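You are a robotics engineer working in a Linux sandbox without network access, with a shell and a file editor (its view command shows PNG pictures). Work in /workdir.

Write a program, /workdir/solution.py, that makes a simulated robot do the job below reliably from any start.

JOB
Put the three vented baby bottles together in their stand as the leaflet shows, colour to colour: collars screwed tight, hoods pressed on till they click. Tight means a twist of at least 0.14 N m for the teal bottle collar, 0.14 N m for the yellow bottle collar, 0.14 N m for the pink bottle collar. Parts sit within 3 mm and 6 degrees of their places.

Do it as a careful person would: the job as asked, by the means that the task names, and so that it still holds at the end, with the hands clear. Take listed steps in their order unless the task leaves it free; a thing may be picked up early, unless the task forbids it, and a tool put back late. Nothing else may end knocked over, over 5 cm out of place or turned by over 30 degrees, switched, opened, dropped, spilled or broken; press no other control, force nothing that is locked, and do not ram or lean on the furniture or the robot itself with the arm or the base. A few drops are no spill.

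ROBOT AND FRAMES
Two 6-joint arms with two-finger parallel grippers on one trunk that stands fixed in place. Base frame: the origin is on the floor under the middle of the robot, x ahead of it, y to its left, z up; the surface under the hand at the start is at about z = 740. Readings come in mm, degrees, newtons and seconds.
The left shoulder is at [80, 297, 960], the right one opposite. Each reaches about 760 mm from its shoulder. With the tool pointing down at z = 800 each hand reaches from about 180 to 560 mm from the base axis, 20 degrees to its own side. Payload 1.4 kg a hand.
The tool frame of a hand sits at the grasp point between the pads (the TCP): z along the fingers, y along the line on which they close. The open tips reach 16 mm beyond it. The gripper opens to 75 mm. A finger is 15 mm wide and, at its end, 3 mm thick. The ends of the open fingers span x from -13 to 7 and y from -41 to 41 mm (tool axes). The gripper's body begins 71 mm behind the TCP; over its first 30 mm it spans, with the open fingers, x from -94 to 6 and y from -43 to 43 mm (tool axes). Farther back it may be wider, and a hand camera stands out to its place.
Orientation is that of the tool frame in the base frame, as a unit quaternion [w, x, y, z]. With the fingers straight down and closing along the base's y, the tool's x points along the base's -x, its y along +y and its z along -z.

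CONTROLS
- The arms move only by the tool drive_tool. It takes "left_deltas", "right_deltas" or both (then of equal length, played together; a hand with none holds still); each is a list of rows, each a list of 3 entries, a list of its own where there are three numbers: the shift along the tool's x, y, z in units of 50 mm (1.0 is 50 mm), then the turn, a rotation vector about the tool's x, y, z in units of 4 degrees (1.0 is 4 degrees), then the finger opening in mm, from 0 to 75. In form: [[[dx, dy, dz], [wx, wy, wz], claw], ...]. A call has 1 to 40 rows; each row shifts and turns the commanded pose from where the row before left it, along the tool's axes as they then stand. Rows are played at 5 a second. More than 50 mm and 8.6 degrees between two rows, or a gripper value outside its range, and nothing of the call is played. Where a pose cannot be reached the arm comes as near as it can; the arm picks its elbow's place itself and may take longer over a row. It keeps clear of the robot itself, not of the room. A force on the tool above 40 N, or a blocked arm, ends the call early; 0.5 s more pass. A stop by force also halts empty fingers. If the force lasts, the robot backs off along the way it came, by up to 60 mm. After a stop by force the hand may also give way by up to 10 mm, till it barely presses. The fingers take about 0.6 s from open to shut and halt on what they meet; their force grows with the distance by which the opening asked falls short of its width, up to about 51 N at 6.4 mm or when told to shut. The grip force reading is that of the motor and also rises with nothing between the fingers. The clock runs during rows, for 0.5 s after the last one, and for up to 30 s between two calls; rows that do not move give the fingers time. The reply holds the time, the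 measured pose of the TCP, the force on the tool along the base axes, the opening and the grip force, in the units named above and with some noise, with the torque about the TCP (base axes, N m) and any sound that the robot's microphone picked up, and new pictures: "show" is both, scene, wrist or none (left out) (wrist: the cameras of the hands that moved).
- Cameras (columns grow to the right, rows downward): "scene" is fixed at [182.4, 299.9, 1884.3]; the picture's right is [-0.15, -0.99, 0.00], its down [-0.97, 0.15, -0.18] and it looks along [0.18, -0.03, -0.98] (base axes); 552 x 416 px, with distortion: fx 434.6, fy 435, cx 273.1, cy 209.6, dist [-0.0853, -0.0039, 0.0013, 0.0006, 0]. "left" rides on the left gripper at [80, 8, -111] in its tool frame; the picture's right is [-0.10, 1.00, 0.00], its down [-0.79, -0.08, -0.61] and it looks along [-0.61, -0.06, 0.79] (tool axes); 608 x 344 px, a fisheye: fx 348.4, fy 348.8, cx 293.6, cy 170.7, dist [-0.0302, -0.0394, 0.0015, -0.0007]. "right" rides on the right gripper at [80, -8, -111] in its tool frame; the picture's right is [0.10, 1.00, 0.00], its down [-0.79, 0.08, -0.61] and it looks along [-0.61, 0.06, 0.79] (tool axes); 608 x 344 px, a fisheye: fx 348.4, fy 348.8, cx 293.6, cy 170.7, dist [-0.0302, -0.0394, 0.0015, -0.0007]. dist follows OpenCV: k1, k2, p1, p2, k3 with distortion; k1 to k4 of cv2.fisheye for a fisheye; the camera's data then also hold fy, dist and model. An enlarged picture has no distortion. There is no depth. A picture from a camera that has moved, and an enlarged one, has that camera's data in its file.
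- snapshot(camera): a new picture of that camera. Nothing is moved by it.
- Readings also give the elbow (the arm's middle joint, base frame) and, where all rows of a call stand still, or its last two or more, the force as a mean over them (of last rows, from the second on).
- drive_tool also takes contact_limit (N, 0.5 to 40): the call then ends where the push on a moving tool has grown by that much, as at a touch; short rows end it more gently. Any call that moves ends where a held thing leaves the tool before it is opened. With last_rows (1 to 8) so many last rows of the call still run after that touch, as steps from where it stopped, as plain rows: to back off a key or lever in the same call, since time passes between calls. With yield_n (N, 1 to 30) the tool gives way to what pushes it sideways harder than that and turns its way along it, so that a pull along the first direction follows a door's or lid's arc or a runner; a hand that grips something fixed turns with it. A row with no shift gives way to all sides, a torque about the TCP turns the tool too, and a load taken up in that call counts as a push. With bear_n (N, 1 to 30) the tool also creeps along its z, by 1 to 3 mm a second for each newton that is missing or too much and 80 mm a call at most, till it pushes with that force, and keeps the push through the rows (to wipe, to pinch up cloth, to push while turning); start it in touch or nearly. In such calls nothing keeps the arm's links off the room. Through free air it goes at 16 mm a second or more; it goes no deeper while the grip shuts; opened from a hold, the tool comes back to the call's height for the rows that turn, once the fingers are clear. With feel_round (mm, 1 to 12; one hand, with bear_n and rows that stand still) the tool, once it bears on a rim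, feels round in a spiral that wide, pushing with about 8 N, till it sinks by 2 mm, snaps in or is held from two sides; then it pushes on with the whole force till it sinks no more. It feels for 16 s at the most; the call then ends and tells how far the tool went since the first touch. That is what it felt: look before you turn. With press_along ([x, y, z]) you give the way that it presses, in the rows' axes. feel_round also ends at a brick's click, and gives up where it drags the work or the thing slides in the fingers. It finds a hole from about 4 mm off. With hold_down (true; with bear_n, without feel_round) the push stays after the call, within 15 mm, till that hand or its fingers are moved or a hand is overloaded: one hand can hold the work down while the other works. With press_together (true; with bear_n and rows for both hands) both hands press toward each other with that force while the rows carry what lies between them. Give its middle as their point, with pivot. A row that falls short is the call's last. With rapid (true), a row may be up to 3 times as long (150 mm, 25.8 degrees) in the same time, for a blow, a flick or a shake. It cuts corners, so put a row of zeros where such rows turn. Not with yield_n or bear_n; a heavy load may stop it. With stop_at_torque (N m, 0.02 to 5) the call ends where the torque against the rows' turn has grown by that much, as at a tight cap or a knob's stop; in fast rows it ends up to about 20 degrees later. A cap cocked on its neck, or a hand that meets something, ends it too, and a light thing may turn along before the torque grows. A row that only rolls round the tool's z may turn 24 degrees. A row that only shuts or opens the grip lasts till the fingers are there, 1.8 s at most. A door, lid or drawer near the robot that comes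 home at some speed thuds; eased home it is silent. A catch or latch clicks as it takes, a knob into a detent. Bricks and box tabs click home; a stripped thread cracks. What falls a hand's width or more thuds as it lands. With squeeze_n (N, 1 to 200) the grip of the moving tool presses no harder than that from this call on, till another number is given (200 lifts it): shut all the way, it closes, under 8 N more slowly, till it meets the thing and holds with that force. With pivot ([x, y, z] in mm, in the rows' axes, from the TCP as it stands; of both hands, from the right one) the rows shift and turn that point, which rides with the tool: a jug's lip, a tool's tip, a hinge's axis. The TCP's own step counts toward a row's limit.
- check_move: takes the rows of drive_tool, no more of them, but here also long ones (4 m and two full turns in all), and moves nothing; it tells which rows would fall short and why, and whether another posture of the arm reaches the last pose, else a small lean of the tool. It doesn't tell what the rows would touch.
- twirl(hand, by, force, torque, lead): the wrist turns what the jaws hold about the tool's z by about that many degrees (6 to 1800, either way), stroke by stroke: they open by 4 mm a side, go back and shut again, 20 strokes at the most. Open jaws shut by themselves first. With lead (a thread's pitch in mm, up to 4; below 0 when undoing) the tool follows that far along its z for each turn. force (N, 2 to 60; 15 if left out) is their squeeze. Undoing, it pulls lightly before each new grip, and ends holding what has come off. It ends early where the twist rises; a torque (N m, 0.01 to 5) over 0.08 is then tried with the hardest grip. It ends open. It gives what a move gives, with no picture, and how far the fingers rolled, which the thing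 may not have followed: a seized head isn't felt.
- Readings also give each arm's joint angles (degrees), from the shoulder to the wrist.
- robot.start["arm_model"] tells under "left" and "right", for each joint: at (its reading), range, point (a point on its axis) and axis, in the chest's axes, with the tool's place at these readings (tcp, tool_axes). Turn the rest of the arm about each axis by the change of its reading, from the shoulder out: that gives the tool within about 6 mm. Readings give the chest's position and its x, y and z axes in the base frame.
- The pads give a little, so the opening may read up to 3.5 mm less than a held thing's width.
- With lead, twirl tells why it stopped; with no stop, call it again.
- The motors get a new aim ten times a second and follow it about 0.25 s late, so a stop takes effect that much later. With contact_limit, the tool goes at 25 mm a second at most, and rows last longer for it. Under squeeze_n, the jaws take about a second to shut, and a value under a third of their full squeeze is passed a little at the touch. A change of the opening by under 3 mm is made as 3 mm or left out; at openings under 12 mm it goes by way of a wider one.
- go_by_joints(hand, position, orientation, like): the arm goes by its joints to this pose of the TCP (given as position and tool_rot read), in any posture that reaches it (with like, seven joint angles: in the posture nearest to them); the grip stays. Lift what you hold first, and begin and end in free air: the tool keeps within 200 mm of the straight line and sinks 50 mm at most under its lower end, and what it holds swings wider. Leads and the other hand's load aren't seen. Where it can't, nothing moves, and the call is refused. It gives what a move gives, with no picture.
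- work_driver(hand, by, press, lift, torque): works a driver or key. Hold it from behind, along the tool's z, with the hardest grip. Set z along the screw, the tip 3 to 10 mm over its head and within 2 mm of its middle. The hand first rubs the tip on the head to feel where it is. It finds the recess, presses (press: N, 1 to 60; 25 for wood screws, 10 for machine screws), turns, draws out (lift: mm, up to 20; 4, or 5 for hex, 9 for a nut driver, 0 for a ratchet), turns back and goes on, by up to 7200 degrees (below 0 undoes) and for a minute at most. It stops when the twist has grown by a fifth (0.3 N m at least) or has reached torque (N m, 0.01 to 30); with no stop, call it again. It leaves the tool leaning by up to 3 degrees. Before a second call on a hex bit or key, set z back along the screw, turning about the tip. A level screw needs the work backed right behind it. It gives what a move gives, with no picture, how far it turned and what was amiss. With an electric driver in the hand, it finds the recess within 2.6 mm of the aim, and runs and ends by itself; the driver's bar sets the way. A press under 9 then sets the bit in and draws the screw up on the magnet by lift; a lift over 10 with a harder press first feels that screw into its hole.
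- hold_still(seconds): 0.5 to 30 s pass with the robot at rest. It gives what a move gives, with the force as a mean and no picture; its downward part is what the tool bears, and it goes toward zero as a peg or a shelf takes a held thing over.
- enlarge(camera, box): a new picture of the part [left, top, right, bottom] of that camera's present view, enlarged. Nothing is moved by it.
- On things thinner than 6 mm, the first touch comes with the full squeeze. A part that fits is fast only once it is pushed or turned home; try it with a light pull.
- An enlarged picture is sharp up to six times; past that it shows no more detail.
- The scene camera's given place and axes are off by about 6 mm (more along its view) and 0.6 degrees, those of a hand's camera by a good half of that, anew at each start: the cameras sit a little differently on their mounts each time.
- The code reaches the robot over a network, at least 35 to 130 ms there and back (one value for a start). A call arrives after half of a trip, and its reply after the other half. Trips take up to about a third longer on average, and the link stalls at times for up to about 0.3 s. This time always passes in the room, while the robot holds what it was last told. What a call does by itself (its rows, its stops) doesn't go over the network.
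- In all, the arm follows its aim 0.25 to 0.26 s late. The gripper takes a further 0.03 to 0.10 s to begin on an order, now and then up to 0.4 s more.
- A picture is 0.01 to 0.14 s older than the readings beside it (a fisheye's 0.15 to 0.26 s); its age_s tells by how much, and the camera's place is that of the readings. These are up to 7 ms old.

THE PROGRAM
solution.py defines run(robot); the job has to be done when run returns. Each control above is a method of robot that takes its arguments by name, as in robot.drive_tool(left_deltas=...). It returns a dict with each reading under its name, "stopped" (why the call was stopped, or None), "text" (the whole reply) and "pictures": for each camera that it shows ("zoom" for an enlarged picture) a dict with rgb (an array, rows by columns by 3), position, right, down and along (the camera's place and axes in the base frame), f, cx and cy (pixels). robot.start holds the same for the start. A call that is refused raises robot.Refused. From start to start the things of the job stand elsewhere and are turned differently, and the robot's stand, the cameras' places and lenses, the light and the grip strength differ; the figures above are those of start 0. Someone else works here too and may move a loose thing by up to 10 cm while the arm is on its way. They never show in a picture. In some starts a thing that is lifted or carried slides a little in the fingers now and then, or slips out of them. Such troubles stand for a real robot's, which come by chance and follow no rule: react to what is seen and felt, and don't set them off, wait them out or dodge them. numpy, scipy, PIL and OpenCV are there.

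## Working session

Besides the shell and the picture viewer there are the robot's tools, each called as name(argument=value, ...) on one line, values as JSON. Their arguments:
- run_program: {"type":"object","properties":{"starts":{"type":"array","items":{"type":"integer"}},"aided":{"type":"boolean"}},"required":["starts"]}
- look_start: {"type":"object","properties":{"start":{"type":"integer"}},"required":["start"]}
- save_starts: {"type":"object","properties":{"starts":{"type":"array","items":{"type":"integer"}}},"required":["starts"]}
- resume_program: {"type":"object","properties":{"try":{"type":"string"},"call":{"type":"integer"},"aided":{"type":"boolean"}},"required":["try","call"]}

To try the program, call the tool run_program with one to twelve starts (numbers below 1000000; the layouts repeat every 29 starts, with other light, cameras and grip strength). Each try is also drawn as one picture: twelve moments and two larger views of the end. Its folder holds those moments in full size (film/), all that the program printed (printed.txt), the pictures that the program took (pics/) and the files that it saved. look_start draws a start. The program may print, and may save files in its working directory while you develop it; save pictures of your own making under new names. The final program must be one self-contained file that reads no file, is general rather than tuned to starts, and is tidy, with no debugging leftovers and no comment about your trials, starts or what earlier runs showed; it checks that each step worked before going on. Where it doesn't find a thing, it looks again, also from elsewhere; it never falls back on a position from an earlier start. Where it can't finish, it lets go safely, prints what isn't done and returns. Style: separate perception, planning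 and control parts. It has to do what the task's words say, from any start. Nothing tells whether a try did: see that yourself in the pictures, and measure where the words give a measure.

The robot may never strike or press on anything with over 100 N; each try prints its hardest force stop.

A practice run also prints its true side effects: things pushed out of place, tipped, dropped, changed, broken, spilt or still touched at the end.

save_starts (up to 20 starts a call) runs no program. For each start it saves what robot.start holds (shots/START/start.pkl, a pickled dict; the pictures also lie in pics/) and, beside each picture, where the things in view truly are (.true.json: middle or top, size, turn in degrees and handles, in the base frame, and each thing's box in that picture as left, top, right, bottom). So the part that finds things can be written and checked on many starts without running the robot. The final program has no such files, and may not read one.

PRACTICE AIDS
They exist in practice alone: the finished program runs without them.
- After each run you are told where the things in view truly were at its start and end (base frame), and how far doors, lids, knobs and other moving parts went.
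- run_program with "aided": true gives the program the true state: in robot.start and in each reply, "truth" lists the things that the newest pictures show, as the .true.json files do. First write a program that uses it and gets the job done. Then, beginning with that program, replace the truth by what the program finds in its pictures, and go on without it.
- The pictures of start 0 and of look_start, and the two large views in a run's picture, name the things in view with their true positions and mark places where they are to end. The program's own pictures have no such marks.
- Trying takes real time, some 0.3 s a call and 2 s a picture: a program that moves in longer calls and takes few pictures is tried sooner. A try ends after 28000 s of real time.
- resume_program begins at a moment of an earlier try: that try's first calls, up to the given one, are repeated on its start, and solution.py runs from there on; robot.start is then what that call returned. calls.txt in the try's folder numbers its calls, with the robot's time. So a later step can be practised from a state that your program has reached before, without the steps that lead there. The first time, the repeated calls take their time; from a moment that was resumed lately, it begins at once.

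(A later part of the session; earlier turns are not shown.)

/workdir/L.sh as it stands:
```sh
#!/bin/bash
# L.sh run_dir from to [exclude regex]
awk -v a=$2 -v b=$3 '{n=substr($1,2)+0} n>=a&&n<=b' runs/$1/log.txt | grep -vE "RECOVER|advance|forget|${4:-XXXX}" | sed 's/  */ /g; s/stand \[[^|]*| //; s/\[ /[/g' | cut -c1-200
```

run_program(starts=[5,6,10,11,14,16,18,4], aided=true)

```text
start 5: the program ran to its end; ended at 1553 s after 722 calls; force stops 0; side effects: none; picture: runs/039_start5/film.png
truly, at the start (base frame, mm): bottle stand middle [479.0, 170.0, 756.0], turned 78.0 degrees; teal vented bottle middle [700.0, 421.0, 794.0], turned -168.0 degrees; vent tube middle [500.0, 525.0, 798.0], turned 37.0 degrees; latex teat middle [669.0, -212.0, 760.0], turned -78.0 degrees; yellow vented bottle middle [268.0, 161.0, 794.0], turned 127.0 degrees; vent tube middle [317.0, 496.0, 783.0], turned 6.0 degrees; latex teat middle [530.0, -214.0, 760.0], turned -71.0 degrees; pink vented bottle middle [399.0, 440.0, 794.0], turned -96.0 degrees; vent tube middle [418.0, 541.0, 783.0], turned 8.0 degrees; latex teat middle [615.0, -103.0, 760.0], turned -75.0 degrees; teal bottle collar middle [386.0, -24.0, 750.0], turned -153.0 degrees; teal teat hood middle [268.0, -187.0, 762.0], turned 16.0 degrees; yellow bottle collar middle [255.0, 70.0, 750.0], turned -39.0 degrees; yellow teat hood middle [487.0, -87.0, 762.0], turned -68.0 degrees; pink bottle collar middle [346.0, -303.0, 750.0], turned 124.0 degrees; pink teat hood middle [353.0, 115.0, 762.0], turned -180.0 degrees
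truly, at the end (base frame, mm): bottle stand middle [479.0, 170.0, 756.0], turned 78.0 degrees; teal vented bottle middle [463.0, 90.0, 802.0], turned 167.0 degrees; vent tube middle [463.0, 91.0, 827.0], turned -22.0 degrees; latex teat middle [464.0, 91.0, 878.0], turned -43.0 degrees; yellow vented bottle middle [479.0, 169.0, 802.0], turned 109.0 degrees; vent tube middle [479.0, 169.0, 827.0], turned -48.0 degrees; latex teat middle [480.0, 170.0, 878.0], turned -30.0 degrees; pink vented bottle middle [496.0, 248.0, 802.0], turned -126.0 degrees; vent tube middle [497.0, 247.0, 827.0], turned -34.0 degrees; latex teat middle [615.0, -103.0, 760.0], turned -75.0 degrees; teal bottle collar middle [386.0, -24.0, 750.0], turned -153.0 degrees; teal teat hood middle [268.0, -187.0, 762.0], turned 16.0 degrees; yellow bottle collar middle [255.0, 70.0, 750.0], turned -39.0 degrees; yellow teat hood middle [487.0, -87.0, 762.0], turned -68.0 degrees; pink bottle collar middle [346.0, -303.0, 750.0], turned 124.0 degrees; pink teat hood middle [353.0, 115.0, 762.0], turned -180.0 degrees
Trying again: there is no way to take the teat where it seems to be.
Trying again: there is no way to take the teat where it seems to be.
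Trying again: there is no way to take the teat where it seems to be.
Trying again: there is no way to take the teat where it seems to be.
Trying again: there is no way to take the teat where it seems to be.
Trying again: there is no way to take the teat where it seems to be.
Trying again: there is no way to take the teat where it seems to be.
Trying again: there is no way to take the teat where it seems to be.
Trying again: there is no way to take the teat where it seems to be.
Trying again: there is no way to take the teat where it seems to be.
Trying again: there is no way to take the teat where it seems to be.
Trying again: there is no way to take the teat where it seems to be.
Trying again: there is no way to take the teat where it seems to be.
Trying again: there is no way to take the teat where it seems to be.
Trying again: there is no way to take the teat where it seems to be.
Trying again: there is no way to take the teat where it seems to be.
Trying again: there is no way to take the teat where it seems to be.
Trying again: there is no way to take the teat where it seems to be.
Trying again: there is no way to take the teat where it seems to be.
Trying again: there is no way to take the teat where it seems to be.
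Trying again: there is no way to take the teat where it seems to be.
Trying again: there is no way to take the teat where it seems to be.
Trying again: there is no way to take the teat where it seems to be.
Trying again: there is no way to take the teat where it seems to be.
Trying again: there is no way to take the teat where it seems to be.
Trying again: there is no way to take the teat where it seems to be.
Not done: pink teat, teal collar, yellow collar, pink collar, teal hood, yellow hood, pink hood.

start 6: the program ran to its end; ended at 635 s after 341 calls; force stops 0; side effects: none; picture: runs/039_start6/film.png
truly, at the start (base frame, mm): bottle stand middle [334.0, 43.0, 756.0], turned -96.0 degrees; teal vented bottle middle [318.0, 252.0, 794.0], turned 128.0 degrees; vent tube middle [557.0, 259.0, 783.0], turned -14.0 degrees; latex teat middle [318.0, -253.0, 760.0], turned -5.0 degrees; yellow vented bottle middle [332.0, 352.0, 794.0], turned 96.0 degrees; vent tube middle [375.0, 474.0, 783.0], turned -129.0 degrees; latex teat middle [525.0, -222.0, 760.0], turned 70.0 degrees; pink vented bottle middle [460.0, 233.0, 794.0], turned -101.0 degrees; vent tube middle [618.0, 408.0, 783.0], turned -70.0 degrees; latex teat middle [748.0, -180.0, 760.0], turned -108.0 degrees; teal bottle collar middle [526.0, -84.0, 750.0], turned -22.0 degrees; teal teat hood middle [296.0, -189.0, 762.0], turned -95.0 degrees; yellow bottle collar middle [647.0, -135.0, 750.0], turned 162.0 degrees; yellow teat hood middle [472.0, 37.0, 762.0], turned 179.0 degrees; pink bottle collar middle [425.0, -164.0, 750.0], turned 173.0 degrees; pink teat hood middle [431.0, -292.0, 762.0], turned 166.0 degrees
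truly, at the end (base frame, mm): bottle stand middle [334.0, 43.0, 756.0], turned -96.0 degrees; teal vented bottle middle [343.0, 122.0, 802.0], turned 74.0 degrees; vent tube middle [333.0, 43.0, 827.0], turned -54.0 degrees; latex teat middle [318.0, -253.0, 760.0], turned -5.0 degrees; yellow vented bottle middle [334.0, 42.0, 802.0], turned 22.0 degrees; vent tube middle [342.0, 122.0, 827.0], turned 165.0 degrees; latex teat middle [525.0, -222.0, 760.0], turned 70.0 degrees; pink vented bottle middle [324.0, -36.0, 802.0], turned -147.0 degrees; vent tube middle [618.0, 408.0, 783.0], turned -70.0 degrees; latex teat middle [748.0, -180.0, 760.0], turned -108.0 degrees; teal bottle collar middle [526.0, -84.0, 750.0], turned -22.0 degrees; teal teat hood middle [296.0, -189.0, 762.0], turned -95.0 degrees; yellow bottle collar middle [647.0, -135.0, 750.0], turned 162.0 degrees; yellow teat hood middle [472.0, 37.0, 762.0], turned 179.0 degrees; pink bottle collar middle [425.0, -164.0, 750.0], turned 173.0 degrees; pink teat hood middle [431.0, -292.0, 762.0], turned 166.0 degrees
Trying again: the vent is not where it was.
Trying again: the vent is not where it was.
Trying again: the vent is not where it was.
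Trying again: the vent is not where it was.
Trying again: the vent is not where it was.
Trying again: the vent is not where it was.
Trying again: the vent is not where it was.
Trying again: the vent is not where it was.
Trying again: the vent is not where it was.
Trying again: the vent is not where it was.
Trying again: the vent is not where it was.
Trying again: the vent is not where it was.
Trying again: the vent is not where it was.
Trying again: the vent is not where it was.
Trying again: the vent is not where it was.
Trying again: the vent is not where it was.
Trying again: the vent is not where it was.
Trying again: the vent is not where it was.
Trying again: the vent is not where it was.
Trying again: the vent is not where it was.
Trying again: the vent is not where it was.
Trying again: the vent is not where it was.
Trying again: the vent is not where it was.
Trying again: the vent is not where it was.
Trying again: the vent is not where it was.
Trying again: the vent is not where it was.
Not done: pink vent, teal teat, yellow teat, pink teat, teal collar, yellow collar, pink collar, teal hood, yellow hood, pink hood.

start 10: the program ran to its end; ended at 1401 s after 560 calls; force stops 0; side effects: none; picture: runs/039_start10/film.png
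truly, at the start (base frame, mm): bottle stand middle [484.0, 90.0, 756.0], turned -90.0 degrees; teal vented bottle middle [432.0, 384.0, 794.0], turned 23.0 degrees; vent tube middle [607.0, 292.0, 783.0], turned -138.0 degrees; latex teat middle [315.0, -150.0, 760.0], turned 62.0 degrees; yellow vented bottle middle [298.0, 325.0, 794.0], turned 60.0 degrees; vent tube middle [611.0, 144.0, 783.0], turned 145.0 degrees; latex teat middle [314.0, -349.0, 760.0], turned -173.0 degrees; pink vented bottle middle [472.0, 280.0, 794.0], turned 69.0 degrees; vent tube middle [562.0, 416.0, 755.0], turned -101.0 degrees; latex teat middle [366.0, 66.0, 760.0], turned 2.0 degrees; teal bottle collar middle [372.0, -262.0, 750.0], turned 11.0 degrees; teal teat hood middle [524.0, -278.0, 762.0], turned 165.0 degrees; yellow bottle collar middle [335.0, 180.0, 750.0], turned 84.0 degrees; yellow teat hood middle [609.0, -51.0, 762.0], turned 101.0 degrees; pink bottle collar middle [388.0, -66.0, 750.0], turned -172.0 degrees; pink teat hood middle [702.0, -247.0, 762.0], turned 89.0 degrees
truly, at the end (base frame, mm): bottle stand middle [484.0, 90.0, 756.0], turned -90.0 degrees; teal vented bottle middle [485.0, 170.0, 802.0], turned -55.0 degrees; vent tube middle [485.0, 170.0, 827.0], turned -91.0 degrees; latex teat middle [315.0, -150.0, 760.0], turned 62.0 degrees; yellow vented bottle middle [484.0, 91.0, 802.0], turned 30.0 degrees; vent tube middle [485.0, 9.0, 827.0], turned 127.0 degrees; latex teat middle [314.0, -349.0, 760.0], turned -173.0 degrees; pink vented bottle middle [484.0, 9.0, 802.0], turned -3.0 degrees; vent tube middle [562.0, 417.0, 755.0], turned -101.0 degrees; latex teat middle [366.0, 66.0, 760.0], turned 2.0 degrees; teal bottle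 collar middle [372.0, -262.0, 750.0], turned 11.0 degrees; teal teat hood middle [524.0, -278.0, 762.0], turned 165.0 degrees; yellow bottle collar middle [335.0, 180.0, 750.0], turned 84.0 degrees; yellow teat hood middle [609.0, -51.0, 762.0], turned 101.0 degrees; pink bottle collar middle [388.0, -66.0, 750.0], turned -172.0 degrees; pink teat hood middle [702.0, -247.0, 762.0], turned 89.0 degrees
Trying again: no vent is to be seen.
Trying again: there is no way to take the vent where it seems to be.
Trying again: there is no way to take the vent where it seems to be.
Trying again: there is no way to take the vent where it seems to be.
Trying again: there is no way to take the vent where it seems to be.
Trying again: there is no way to take the vent where it seems to be.
Trying again: there is no way to take the vent where it seems to be.
Trying again: there is no way to take the vent where it seems to be.
Trying again: there is no way to take the vent where it seems to be.
Trying again: there is no way to take the vent where it seems to be.
Trying again: there is no way to take the vent where it seems to be.
Trying again: there is no way to take the vent where it seems to be.
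Trying again: there is no way to take the vent where it seems to be.
Trying again: there is no way to take the vent where it seems to be.
Trying again: there is no way to take the vent where it seems to be.
Trying again: there is no way to take the vent where it seems to be.
Trying again: there is no way to take the vent where it seems to be.
Trying again: there is no way to take the vent where it seems to be.
Trying again: there is no way to take the vent where it seems to be.
Trying again: there is no way to take the vent where it seems to be.
Trying again: there is no way to take the vent where it seems to be.
Trying again: there is no way to take the vent where it seems to be.
Trying again: there is no way to take the vent where it seems to be.
Trying again: there is no way to take the vent where it seems to be.
Trying again: there is no way to take the vent where it seems to be.
Trying again: there is no way to take the vent where it seems to be.
Not done: yellow vent, teal teat, yellow teat, pink teat, teal collar, yellow collar, pink collar, teal hood, yellow hood, pink hood.

start 11: the program ran to its end; ended at 1334 s after 812 calls; force stops 0; side effects: none; picture: runs/039_start11/film.png
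truly, at the start (base frame, mm): bottle stand middle [588.0, 97.0, 756.0], turned -84.0 degrees; teal vented bottle middle [480.0, 252.0, 794.0], turned -156.0 degrees; vent tube middle [515.0, 578.0, 799.0], turned -36.0 degrees; latex teat middle [426.0, 144.0, 760.0], turned 38.0 degrees; yellow vented bottle middle [370.0, 342.0, 794.0], turned -139.0 degrees; vent tube middle [589.0, 380.0, 783.0], turned 153.0 degrees; latex teat middle [330.0, 36.0, 760.0], turned -86.0 degrees; pink vented bottle middle [353.0, 440.0, 794.0], turned 91.0 degrees; vent tube middle [649.0, 476.0, 783.0], turned -46.0 degrees; latex teat middle [531.0, -114.0, 760.0], turned 89.0 degrees; teal bottle collar middle [373.0, -75.0, 750.0], turned 67.0 degrees; teal teat hood middle [605.0, -279.0, 762.0], turned 49.0 degrees; yellow bottle collar middle [340.0, 114.0, 750.0], turned 80.0 degrees; yellow teat hood middle [614.0, -150.0, 762.0], turned 119.0 degrees; pink bottle collar middle [367.0, -223.0, 750.0], turned -114.0 degrees; pink teat hood middle [513.0, -240.0, 762.0], turned -176.0 degrees
truly, at the end (base frame, mm): bottle stand middle [588.0, 97.0, 756.0], turned -84.0 degrees; teal vented bottle middle [480.0, 252.0, 794.0], turned -156.0 degrees; vent tube middle [515.0, 578.0, 799.0], turned -36.0 degrees; latex teat middle [426.0, 144.0, 760.0], turned 38.0 degrees; yellow vented bottle middle [370.0, 342.0, 794.0], turned -139.0 degrees; vent tube middle [589.0, 380.0, 783.0], turned 153.0 degrees; latex teat middle [330.0, 36.0, 760.0], turned -86.0 degrees; pink vented bottle middle [353.0, 440.0, 794.0], turned 91.0 degrees; vent tube middle [649.0, 476.0, 783.0], turned -46.0 degrees; latex teat middle [531.0, -114.0, 760.0], turned 89.0 degrees; teal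 bottle collar middle [373.0, -75.0, 750.0], turned 67.0 degrees; teal teat hood middle [605.0, -279.0, 762.0], turned 49.0 degrees; yellow bottle collar middle [340.0, 114.0, 750.0], turned 80.0 degrees; yellow teat hood middle [614.0, -150.0, 762.0], turned 119.0 degrees; pink bottle collar middle [367.0, -223.0, 750.0], turned -114.0 degrees; pink teat hood middle [513.0, -240.0, 762.0], turned -176.0 degrees
Trying again: the stand is not to be seen.
Trying again: the stand is not to be seen.
Trying again: the stand is not to be seen.
Trying again: the stand is not to be seen.
Trying again: the stand is not to be seen.
Trying again: the stand is not to be seen.
Trying again: the stand is not to be seen.
Trying again: the stand is not to be seen.
Trying again: the stand is not to be seen.
Trying again: the stand is not to be seen.
Trying again: the stand is not to be seen.
Trying again: the stand is not to be seen.
Trying again: the stand is not to be seen.
Trying again: the stand is not to be seen.
Trying again: the stand is not to be seen.
Trying again: the stand is not to be seen.
Trying again: the stand is not to be seen.
Trying again: the stand is not to be seen.
Trying again: the stand is not to be seen.
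Trying again: the stand is not to be seen.
Trying again: the stand is not to be seen.
Trying again: the stand is not to be seen.
Trying again: the stand is not to be seen.
Trying again: the stand is not to be seen.
Trying again: the stand is not to be seen.
Trying again: the stand is not to be seen.
Trying again: the stand is not to be seen.
Trying again: the stand is not to be seen.
Not done: teal bottle, yellow bottle, pink bottle, teal vent, yellow vent, pink vent, teal teat, yellow teat, pink teat, teal collar, yellow collar, pink collar, teal hood, yellow hood, pink hood.

start 14: the program ran to its end; ended at 1335 s after 656 calls; force stops 0; side effects: none; picture: runs/039_start14/film.png
truly, at the start (base frame, mm): bottle stand middle [438.0, 147.0, 756.0], turned -92.0 degrees; teal vented bottle middle [530.0, 585.0, 794.0], turned 43.0 degrees; vent tube middle [355.0, 544.0, 783.0], turned -72.0 degrees; latex teat middle [443.0, -37.0, 760.0], turned 118.0 degrees; yellow vented bottle middle [260.0, 435.0, 794.0], turned 145.0 degrees; vent tube middle [518.0, 366.0, 799.0], turned 19.0 degrees; latex teat middle [537.0, 70.0, 760.0], turned 138.0 degrees; pink vented bottle middle [616.0, 484.0, 794.0], turned -72.0 degrees; vent tube middle [460.0, 314.0, 783.0], turned 6.0 degrees; latex teat middle [506.0, -226.0, 760.0], turned 102.0 degrees; teal bottle collar middle [261.0, -319.0, 750.0], turned 170.0 degrees; teal teat hood middle [291.0, 119.0, 762.0], turned -96.0 degrees; yellow bottle collar middle [570.0, 249.0, 750.0], turned -23.0 degrees; yellow teat hood middle [410.0, -304.0, 762.0], turned -126.0 degrees; pink bottle collar middle [395.0, -138.0, 750.0], turned -15.0 degrees; pink teat hood middle [534.0, -149.0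, 762.0], turned -141.0 degrees
truly, at the end (base frame, mm): bottle stand middle [437.0, 146.0, 756.0], turned -92.0 degrees; teal vented bottle middle [439.0, 227.0, 802.0], turned -57.0 degrees; vent tube middle [439.0, 227.0, 827.0], turned -170.0 degrees; latex teat middle [439.0, 227.0, 878.0], turned 47.0 degrees; yellow vented bottle middle [437.0, 146.0, 802.0], turned -55.0 degrees; vent tube middle [435.0, 66.0, 827.0], turned -77.0 degrees; latex teat middle [438.0, 146.0, 878.0], turned 105.0 degrees; pink vented bottle middle [435.0, 66.0, 802.0], turned -126.0 degrees; vent tube middle [437.0, 146.0, 827.0], turned -132.0 degrees; latex teat middle [435.0, 66.0, 878.0], turned 66.0 degrees; teal bottle collar middle [439.0, 227.0, 855.0], turned -2.0 degrees; teal teat hood middle [439.0, 227.0, 881.0], turned -60.0 degrees; yellow bottle collar middle [437.0, 146.0, 855.0], turned 35.0 degrees; yellow teat hood middle [437.0, 146.0, 881.0], turned -72.0 degrees; pink bottle collar middle [435.0, 66.0, 855.0], turned 104.0 degrees; pink teat hood middle [435.0, 66.0, 881.0], turned -105.0 degrees
All three bottles are put together.

start 16: the program ran to its end; ended at 1565 s after 757 calls; force stops 0; side effects: none; picture: runs/039_start16/film.png
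truly, at the start (base frame, mm): bottle stand middle [499.0, -73.0, 756.0], turned -130.0 degrees; teal vented bottle middle [654.0, 292.0, 794.0], turned 163.0 degrees; vent tube middle [439.0, 311.0, 783.0], turned 28.0 degrees; latex teat middle [266.0, 127.0, 760.0], turned 101.0 degrees; yellow vented bottle middle [378.0, 178.0, 794.0], turned 15.0 degrees; vent tube middle [296.0, 324.0, 783.0], turned -78.0 degrees; latex teat middle [279.0, -277.0, 760.0], turned -63.0 degrees; pink vented bottle middle [509.0, 105.0, 794.0], turned 175.0 degrees; vent tube middle [235.0, 206.0, 783.0], turned -72.0 degrees; latex teat middle [289.0, -49.0, 760.0], turned -172.0 degrees; teal bottle collar middle [450.0, -310.0, 750.0], turned 67.0 degrees; teal teat hood middle [265.0, -362.0, 762.0], turned 52.0 degrees; yellow bottle collar middle [564.0, -260.0, 750.0], turned -35.0 degrees; yellow teat hood middle [605.0, -379.0, 762.0], turned 47.0 degrees; pink bottle collar middle [458.0, -451.0, 750.0], turned 15.0 degrees; pink teat hood middle [263.0, -198.0, 762.0], turned -3.0 degrees
truly, at the end (base frame, mm): bottle stand middle [499.0, -73.0, 756.0], turned -131.0 degrees; teal vented bottle middle [551.0, -11.0, 802.0], turned 78.0 degrees; vent tube middle [551.0, -12.0, 827.0], turned -80.0 degrees; latex teat middle [552.0, -12.0, 878.0], turned -43.0 degrees; yellow vented bottle middle [498.0, -72.0, 802.0], turned -75.0 degrees; vent tube middle [446.0, -132.0, 827.0], turned 172.0 degrees; latex teat middle [446.0, -132.0, 878.0], turned -161.0 degrees; pink vented bottle middle [446.0, -132.0, 802.0], turned 98.0 degrees; vent tube middle [498.0, -72.0, 827.0], turned 150.0 degrees; latex teat middle [498.0, -72.0, 878.0], turned 104.0 degrees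; teal bottle collar middle [551.0, -11.0, 855.0], turned -152.0 degrees; teal teat hood middle [551.0, -11.0, 881.0], turned 166.0 degrees; yellow bottle collar middle [498.0, -72.0, 855.0], turned 105.0 degrees; yellow teat hood middle [498.0, -72.0, 881.0], turned 77.0 degrees; pink bottle collar middle [446.0, -132.0, 855.0], turned 179.0 degrees; pink teat hood middle [446.0, -132.0, 881.0], turned -50.0 degrees
Trying again: the teat is not to be seen in front of the hand.
All three bottles are put together.

start 18: the program ran to its end; ended at 1760 s after 855 calls; force stops 0; side effects: none; picture: runs/039_start18/film.png
truly, at the start (base frame, mm): bottle stand middle [626.0, 160.0, 756.0], turned -84.0 degrees; teal vented bottle middle [454.0, 459.0, 794.0], turned 58.0 degrees; vent tube middle [479.0, 303.0, 783.0], turned 139.0 degrees; latex teat middle [412.0, -36.0, 760.0], turned 118.0 degrees; yellow vented bottle middle [391.0, 271.0, 794.0], turned 117.0 degrees; vent tube middle [481.0, 235.0, 783.0], turned 85.0 degrees; latex teat middle [519.0, 8.0, 760.0], turned 24.0 degrees; pink vented bottle middle [500.0, 376.0, 794.0], turned -2.0 degrees; vent tube middle [479.0, 598.0, 783.0], turned -130.0 degrees; latex teat middle [395.0, 144.0, 760.0], turned -105.0 degrees; teal bottle collar middle [413.0, -152.0, 750.0], turned 29.0 degrees; teal teat hood middle [565.0, -75.0, 762.0], turned 174.0 degrees; yellow bottle collar middle [485.0, 170.0, 750.0], turned -174.0 degrees; yellow teat hood middle [658.0, -37.0, 762.0], turned -155.0 degrees; pink bottle collar middle [750.0, -184.0, 750.0], turned -128.0 degrees; pink teat hood middle [418.0, -277.0, 762.0], turned 31.0 degrees
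truly, at the end (base frame, mm): bottle stand middle [626.0, 160.0, 756.0], turned -84.0 degrees; teal vented bottle middle [616.0, 240.0, 802.0], turned -79.0 degrees; vent tube middle [625.0, 161.0, 827.0], turned 59.0 degrees; yellow vented bottle middle [625.0, 161.0, 802.0], turned 17.0 degrees; vent tube middle [617.0, 240.0, 827.0], turned 5.0 degrees; pink vented bottle middle [634.0, 81.0, 802.0], turned -112.0 degrees; vent tube middle [634.0, 80.0, 827.0], turned 112.0 degrees; teal bottle collar middle [616.0, 240.0, 855.0], turned 169.0 degrees; teal teat hood middle [616.0, 240.0, 881.0], turned -155.0 degrees; yellow bottle collar middle [625.0, 161.0, 855.0], turned -57.0 degrees; yellow teat hood middle [625.0, 161.0, 881.0], turned -112.0 degrees; pink bottle collar middle [634.0, 81.0, 855.0], turned 6.0 degrees; pink teat hood middle [634.0, 81.0, 881.0], turned 79.0 degrees
Trying again: the pink well is not where it was.
All three bottles are put together.

start 4: the program ran to its end; ended at 1319 s after 659 calls; force stops 0; side effects: none; picture: runs/039_start4/film.png
truly, at the start (base frame, mm): bottle stand middle [450.0, 233.0, 756.0], turned -86.0 degrees; teal vented bottle middle [237.0, 334.0, 794.0], turned 165.0 degrees; vent tube middle [472.0, 607.0, 783.0], turned -99.0 degrees; latex teat middle [336.0, -79.0, 760.0], turned -41.0 degrees; yellow vented bottle middle [338.0, 156.0, 794.0], turned 126.0 degrees; vent tube middle [614.0, 495.0, 783.0], turned -170.0 degrees; latex teat middle [479.0, 1.0, 760.0], turned -46.0 degrees; pink vented bottle middle [393.0, 417.0, 794.0], turned -35.0 degrees; vent tube middle [547.0, 286.0, 783.0], turned 129.0 degrees; latex teat middle [397.0, 2.0, 760.0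], turned -61.0 degrees; teal bottle collar middle [257.0, 93.0, 750.0], turned 175.0 degrees; teal teat hood middle [587.0, -76.0, 762.0], turned 87.0 degrees; yellow bottle collar middle [247.0, 175.0, 750.0], turned 33.0 degrees; yellow teat hood middle [538.0, -262.0, 762.0], turned -143.0 degrees; pink bottle collar middle [551.0, 83.0, 750.0], turned 167.0 degrees; pink teat hood middle [565.0, 213.0, 762.0], turned -76.0 degrees
truly, at the end (base frame, mm): bottle stand middle [449.0, 233.0, 756.0], turned -87.0 degrees; teal vented bottle middle [444.0, 313.0, 802.0], turned 158.0 degrees; vent tube middle [444.0, 314.0, 827.0], turned 136.0 degrees; latex teat middle [449.0, 234.0, 878.0], turned -70.0 degrees; yellow vented bottle middle [449.0, 233.0, 802.0], turned 36.0 degrees; vent tube middle [450.0, 234.0, 827.0], turned 102.0 degrees; latex teat middle [444.0, 314.0, 878.0], turned -77.0 degrees; pink vented bottle middle [455.0, 153.0, 802.0], turned -136.0 degrees; vent tube middle [455.0, 153.0, 827.0], turned 44.0 degrees; latex teat middle [455.0, 153.0, 878.0], turned -114.0 degrees; teal bottle collar middle [444.0, 313.0, 855.0], turned 14.0 degrees; teal teat hood middle [444.0, 313.0, 881.0], turned 117.0 degrees; yellow bottle collar middle [449.0, 233.0, 855.0], turned -122.0 degrees; yellow teat hood middle [449.0, 233.0, 881.0], turned -95.0 degrees; pink bottle collar middle [455.0, 153.0, 855.0], turned -115.0 degrees; pink teat hood middle [455.0, 153.0, 881.0], turned -58.0 degrees
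All three bottles are put together.
```

```bash
cd /workdir
for d in runs/039_start*; do echo $d $(stat -c '%y' $d/log.txt | cut -c12-19) $(grep SURVEY $d/log.txt | sed 's/  */ /g; s/array//g; s/\[ /[/g' | cut -c1-330); done; sort -n tmp/mem.txt | tail -1; ./L.sh 039_start6 150 215 "sight|onseat|truth" | cut -c1-150 | tail -22; ./L.sh 039_start5 250 310 "sight|onseat|truth" | cut -c1-150 | tail -12
```

```text
runs/039_start10 07:52:58 #26 64s SURVEY [] missing [vent] slabs [([591., 411., 822.]), ([782.4, 53.6, 870. ])] shift [([9.6, 4.3, -2.6]), ([11.2, 4.3, -1. ])]
runs/039_start11 07:49:13 #28 64s SURVEY [(yellow well, 2), (vent, 2), (pink collar, 2), (teal hood, 2)] missing [pink well] slabs [([525., 480., 822.]), ([773.7, 39.3, 870. ])] shift [([9.7, -5.1, -1.6]), ([12.3, -0.3, -0.5])]
runs/039_start14 08:00:57 #28 63s SURVEY [(teal bottle, 2)] missing [] slabs [([519., 423., 822.]), ([732., 135., 870.])] shift [([7.6, 2.4, -1.3]), ([20. , -2.2, -3.7])]
runs/039_start16 08:02:41 #28 63s SURVEY [(teal bottle, 2)] missing [] slabs [([492., 309., 822.]), ([714., 39., 870.])] shift [([-4.4, 7. , -1.1]), ([-9.4, 7.9, -1.7])]
runs/039_start18 08:07:38 #28 66s SURVEY [(pink well, 1), (vent, 2)] missing [] slabs [([612., 465., 822.]), ([800.7, 263.7, 870. ])] shift [([3.1, 2. , -1.2]), ([-3.2, 3.8, -0.5])]
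runs/039_start4 07:59:46 #28 61s SURVEY [] missing [] slabs [([498., 477., 822.]), ([755.7, 195.3, 870. ])] shift [([-5.2, -11.6, -0.4]), ([0.5, -5.1, -1.7])]
runs/039_start5 07:53:56 #28 64s SURVEY [(vent, 2), (teal bottle, 1)] missing [] slabs [([504., 423., 822.]), ([659.9, 90.1, 870. ])] shift [([0.9, 2.4, -1.3]), ([-4. , 2.3, -1.7])]
runs/039_start6 07:38:44 #28 62s SURVEY [] missing [vent] slabs [([516., 429., 822.]), ([721.9, 153.5, 870. ])] shift [([21.9, 5.3, -0.6]), ([-3.5, 4.2, -0.4])]
3357 : 8.65, 3.09, 1.13
#173 351s locate yellow bottle q0.63 n120 d [0.7 -1.8 0.9] 
#173 351s lowered False F [-1. 1.7 3. ]
#175 354s held q [92] d [-6.6 -0.6 1.2] ang 9.8 
#177 359s settle x2 step mm [0.3 8.4 0.1]
#179 362s settle x1 step mm [0.4 9.2 -0.5]
#181 364s lowered False F [-2. 4.2 2.4]
#183 367s held q [89] d [1.2 1.2 3.2] ang 1.7 
#189 382s settle x6 step mm [-0.6 6. 0.1]
#192 388s settle x2 step mm [-0.4 5. -0.3]
#194 390s held q [87] d [-5.8 -0.9 -0.3] ang 7.6 
#194 390s lowered False F [-2.5 2.4 4.2]
#196 393s held q [80] d [-1.7 -0.1 0.4] ang 2.5 
#198 398s settle x2 step mm [-0.6 11.9 -0.2]
#201 401s lowered True F [-1.8 1. 2.9]
#208 414s PICK Move(0 left vent@[616. 414.9 740. ] lean28 )
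#210 420s FORGOT vent@[616. 414.9 740. ] in discover merit 0.8
#210 420s note vent@[608.2 416.2 739.8] (0.8191279172897339,)
#210 420s >>> Trying again: the vent is not where it was.
#213 425s PICK Move(0 left vent@[608.7 416.5 739.8] lean22 )
#215 428s FORGOT vent@[608.7 416.5 739.8] in discover merit 0.8
#215 428s note vent@[623.9 413.7 740.2] (0.7293063402175903,)
#215 428s >>> Trying again: the vent is not where it was.
#274 563s locate pink bottle q0.83 n35 d [1.8 -10.1 -0.4] 
#276 570s note teat@[604.4 -94.4 740.1] (np.float64(0.7952586400012175),)
#276 570s locate pink bottle q0.83 n58 d [-2.7 3. 0.1] 
#283 576s FORGOT teat@[817.9 807.8 759.8] ax[-14.4 -51.7 -20. ] in review merit 0.6
#293 602s searched; missing []
#293 602s FORGOT teat@[607. -98.9 740.1] in fetch merit 1.8
#293 602s >>> Trying again: there is no way to take the teat where it seems to be.
#295 608s SEARCH [teat]
#298 616s note teat@[153.4 806.3 758.8] ax[-12.6 -53.3 -17. ] (0.6254739165306091,)
#300 621s locate pink bottle q0.84 n32 d [1.3 -8.7 -0.2] 
#302 628s note teat@[604.5 -95.7 740.1] (np.float64(0.7658046012123425),)
#302 628s locate pink bottle q0.90 n58 d [-2.4 2.5 0.2] 
```

```bash
cd /workdir && cat src/d_atlas.py; ./L.sh 039_start11 0 110 | cut -c1-150 | head -20;  ./L.sh 039_start10 150 240 "sight|onseat|truth" | cut -c1-150 | tail -12
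```

```text
# ======================================================================================
# Perception, part 3: one filter for the errors of arms and cameras and the parts' places.
# ======================================================================================

def besides(things, *excluded):
    return [thing for thing in things if thing not in excluded]


def register(view, bodies, screens, doubt, prior):
    """Corrects the pose of a view by the bodies in it; doubt is the angle by which they may seem off."""
    def all_edges(spacing):
        found = [Edges.of(view, body, besides(screens, body), spacing) for body in bodies]
        return Edges.joined([edges.only(edges.outline) for edges in found])

    if doubt > 0.35 * DEG:
        edges = all_edges(5)
        if len(edges) < 10:
            return
        edges = edges.only(np.unique(np.linspace(0, len(edges) - 1, 250).astype(int)))
        best, sweep = (0, view.axes), np.arange(-20, 21) * 0.4 * DEG
        sweep = sweep[np.abs(sweep) <= 3 * doubt]
        for roll in sweep[np.abs(np.arange(len(sweep)) - len(sweep) // 2) % 4 == 0]:
            turns = np.array(list(itertools.product(sweep, sweep, [roll])))
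            choices = view.axes @ Rotation.from_rotvec(turns).as_matrix()
            merits = edges.evidence(view, view.project_own((edges.points - view.eye) @ choices))
            best = max(best, (merits.max(), choices[merits.argmax()]), key=lambda choice: choice[0])
        view.axes = best[1]
    total = np.zeros(6)
    for reach in (10, 8, 6, 4, 3, 2) if doubt > 0.7 * DEG else (4, 2):
        edges = all_edges(6)
        if len(edges) < 10:
            return
        step, _ = robust_step(view.leverage(edges), *edges.match(view, reach), reach / 3, 4 * prior, -total)
        view.shift(step)
        total += step


class Atlas:
    """A Kalman filter over the scene camera's error, both arms' errors and the foot of every known part."""

    COLUMNS = {"scene": np.arange(6), "left": np.arange(6, 33), "right": np.arange(33, 60)}
    JITTER = np.diag(np.r_[np.full(3, 0.3), np.full(3, 0.1 * DEG)] ** 2)
    DRIFT = np.r_[np.array([0.03, 0.03, 0.03, 0.05, 0.05, 0.05]) * DEG, np.zeros(21)]

    def __init__(self):
        self.models = {side: ArmModel(side) for side in SIDES}
        self.state = np.r_[np.zeros(6), ArmModel.EXPECTED, ArmModel.EXPECTED]
        self.covariance = np.diag(np.r_[7, 7, 9, np.full(3, 0.6 * DEG), ArmModel.SPREAD, ArmModel.SPREAD] ** 2)
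        self.bodies = []

    def columns(self, body):
        return 60 + 3 * self.bodies.index(body) + np.arange(3)

    def add(self, body, spread=(30, 30, 0.3)):
        self.bodies.append(body)
        self.state = np.r_[self.state, body.foot]
        self.covariance = np.pad(self.covariance, (0, 3))
        self.loosen(body, spread)

    def remove(self, body):
        columns = self.columns(body)
        self.state = np.delete(self.state, columns)
        self.covariance = np.delete(np.delete(self.covariance, columns, 0), columns, 1)
        self.bodies.remove(body)

    def loosen(self, body, spread):
        columns = self.columns(body)
        self.covariance[columns, columns] += np.square(spread)

    def adopt(self, state, covariance):
        self.state, self.covariance = state, (covariance + covariance.T) / 2
        for side, model in self.models.items():
            model.errors = state[self.COLUMNS[side]]
        for body, foot in zip(self.bodies, state[60:].reshape(-1, 3)):
            body.foot = foot.copy()

    def learn_mount(self, side, picture, gap):
        """Takes the hand camera's place on its gripper from the outline of the open fingers."""
        model, view, columns = self.models[side], View(picture), self.COLUMNS[side][ArmModel.MOUNT]
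        view.eye, view.axes = model.mount()
        information = fit_mount(view, gap)
        seen = np.r_[view.eye - model.nominal_mount[0], turn_of(view.axes @ model.nominal_mount[1].T)]
        noise = 4 * np.linalg.inv(information + 1e-4 * np.eye(6)) + self.JITTER
        gain = self.covariance[:, columns] @ np.linalg.inv(self.covariance[np.ix_(columns, columns)] + noise)
        self.adopt(self.state + gain @ (seen - self.state[columns]), self.covariance - gain @ self.covariance[columns])

    def sight_lines(self, camera, bodies, state):
        """The bodies' middles in a camera's axes, and how they follow the state and the camera's pose."""
        columns = self.COLUMNS[camera.name]
        eye, axes = camera.pose(state[columns])
        nudged = [camera.pose(state[columns] + 1e-5 * e) for e in np.eye(len(columns))]
        by_errors = np.array([np.r_[e - eye, turn_of(a @ axes.T)] for e, a in nudged]).T / 1e-5
        rays = np.array([state[self.columns(body)] + body.middle() - body.foot - eye for body in bodies])
        by_pose = np.vstack([axes.T @ np.hstack([-np.eye(3), np.cross(np.eye(3), ray)]) for ray in rays])
        by_state = np.zeros((len(by_pose), len(state)))
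        by_state[:, columns] = by_pose @ by_errors
        for k, body in enumerate(bodies):
            by_state[3 * k:3 * k + 3, self.columns(body)] = axes.T
        return (rays @ axes).ravel(), by_state, by_pose, by_errors

    def landmarks(self, view):
        shown = [body for body in self.bodies if view.shows(view.project(body.middle()), -15)
                 and (body.middle() - view.eye) @ view.axes[:, 2] > 40]
        return sorted(shown, key=lambda body: np.linalg.norm(body.middle() - view.eye))

    def orient(self, view, camera, screens):
        """Finds the pose of a new view from the known parts in it."""
        columns, bodies = self.COLUMNS[camera.name], self.landmarks(view)[:12]
        if camera.name in SIDES:
            self.covariance[columns, columns] += self.DRIFT ** 2
        if bodies:
            rays, by_state, _, by_errors = self.sight_lines(camera, bodies, self.state)
            spreads = np.diag(by_state @ self.covariance @ by_state.T).reshape(-1, 3)[:, :2].mean(1)
            doubt = np.median(np.sqrt(spreads) / np.linalg.norm(rays.reshape(-1, 3), axis=1))
            prior = by_errors @ self.covariance[np.ix_(columns, columns)] @ by_errors.T + 9 * self.JITTER
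            register(view, bodies, screens, doubt, np.linalg.inv(prior))

    def learn(self, view, camera, screens, most=None, among=None):
        """Updates everything from an oriented view; returns the parts that it shows where they were thought."""
        fits = {body: Fit(view, body, besides(screens, body), reaches=(4, 2, 1.5))
                for body in self.landmarks(view)[:most] if among is None or body in among}
        bodies = [body for body, fit in fits.items() if fit.quality > 0.55 and fit.count >= 14]
        while bodies:
            seen = np.ravel([(fits[body].body.middle() - view.eye) @ view.axes for body in bodies])
            noise = block_diag(*(view.axes.T @ fits[body].scatter(view) @ view.axes for body in bodies))
            state = self.state
            for _ in range(2):
                rays, by_state, by_pose, _ = self.sight_lines(camera, bodies, state)
                surprise = seen - rays + by_state @ (state - self.state)
                weight = np.linalg.inv(by_state @ self.covariance @ by_state.T + by_pose @ self.JITTER @ by_pose.T + noise)
                gain = self.covariance @ by_state.T @ weight
                state = self.state + gain @ surprise
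            pulls = (weight @ surprise).reshape(-1, 3)
            oddness = [pull @ np.linalg.solve(weight[3 * k:3 * k + 3, 3 * k:3 * k + 3], pull)
                       for k, pull in enumerate(pulls)]
            if max(oddness) < 25:
                self.adopt(state, self.covariance - gain @ by_state @ self.covariance)
                break
            del bodies[int(np.argmax(oddness))]
        view.eye, view.axes = camera.pose(self.state[self.COLUMNS[camera.name]])
        return bodies


class SceneCamera:
    name = "scene"

    def __init__(self, view):
        self.eye, self.axes = view.eye, view.axes

    def pose(self, errors):
        return self.eye + errors[:3], turn(errors[3:]) @ self.axes


class HandCamera:
    def __init__(self, side, q, slack):
        self.name, self.q, self.slack, self.model = side, q, slack, ArmModel(side)

    def pose(self, errors):
        self.model.errors = errors
        return self.model.camera(self.q, self.slack)
#28 64s SURVEY [(yellow well, 2), (vent, 2), (pink collar, 2), (teal hood, 2)] missing [pink well] slabs [array([525., 480., 822.]), array([773.7, 39.
#28 64s SEARCH [pink well]
#53 105s searched; missing [pink well]
#53 105s >>> Trying again: the stand is not to be seen.
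#55 107s SEARCH [pink well]
#81 146s searched; missing [pink well]
#81 146s >>> Trying again: the stand is not to be seen.
#83 148s SEARCH [pink well]
#109 186s searched; missing [pink well]
#109 186s >>> Trying again: the stand is not to be seen.
#203 429s FORGOT vent@[523.7 432. 740.9] ax[54.2 -9.1 16.4] in fetch merit 1.7
#203 429s >>> Trying again: there is no way to take the vent where it seems to be.
#205 437s SEARCH [vent]
#207 441s note vent@[525.6 436.9 741.1] ax[54.1 -10.8 15.3] (0.6333333253860474,)
#220 475s searched; missing []
#220 475s FORGOT vent@[523. 434.2 742.3] ax[54.1 -10.8 15.3] in fetch merit 1.6
#220 475s >>> Trying again: there is no way to take the vent where it seems to be.
#222 483s SEARCH [vent]
#237 520s note vent@[523.5 431.8 740.4] ax[54.1 -9.2 16.5] (np.float64(0.7187826633453369),)
#239 525s searched; missing []
#239 525s FORGOT vent@[524.1 432.1 740.8] ax[54.1 -9.2 16.5] in fetch merit 1.7
#239 525s >>> Trying again: there is no way to take the vent where it seems to be.
```

```bash
cd /workdir && ls && wc -l src/*.py
```

```text
L.sh
S.sh
__pycache__
crop.py
dev.sh
exp
mk.sh
mont.py
old
pics
runs
shots
solution.py
src
src_032
src_033
src_039
start0
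tmp
tr.py
   189 src/a_geometry.py
   364 src/b_vision.py
   285 src/c_finding.py
   162 src/d_atlas.py
   232 src/e_eyes.py
   306 src/f_planning.py
   180 src/g_control.py
   438 src/h_job.py
  2156 total
```

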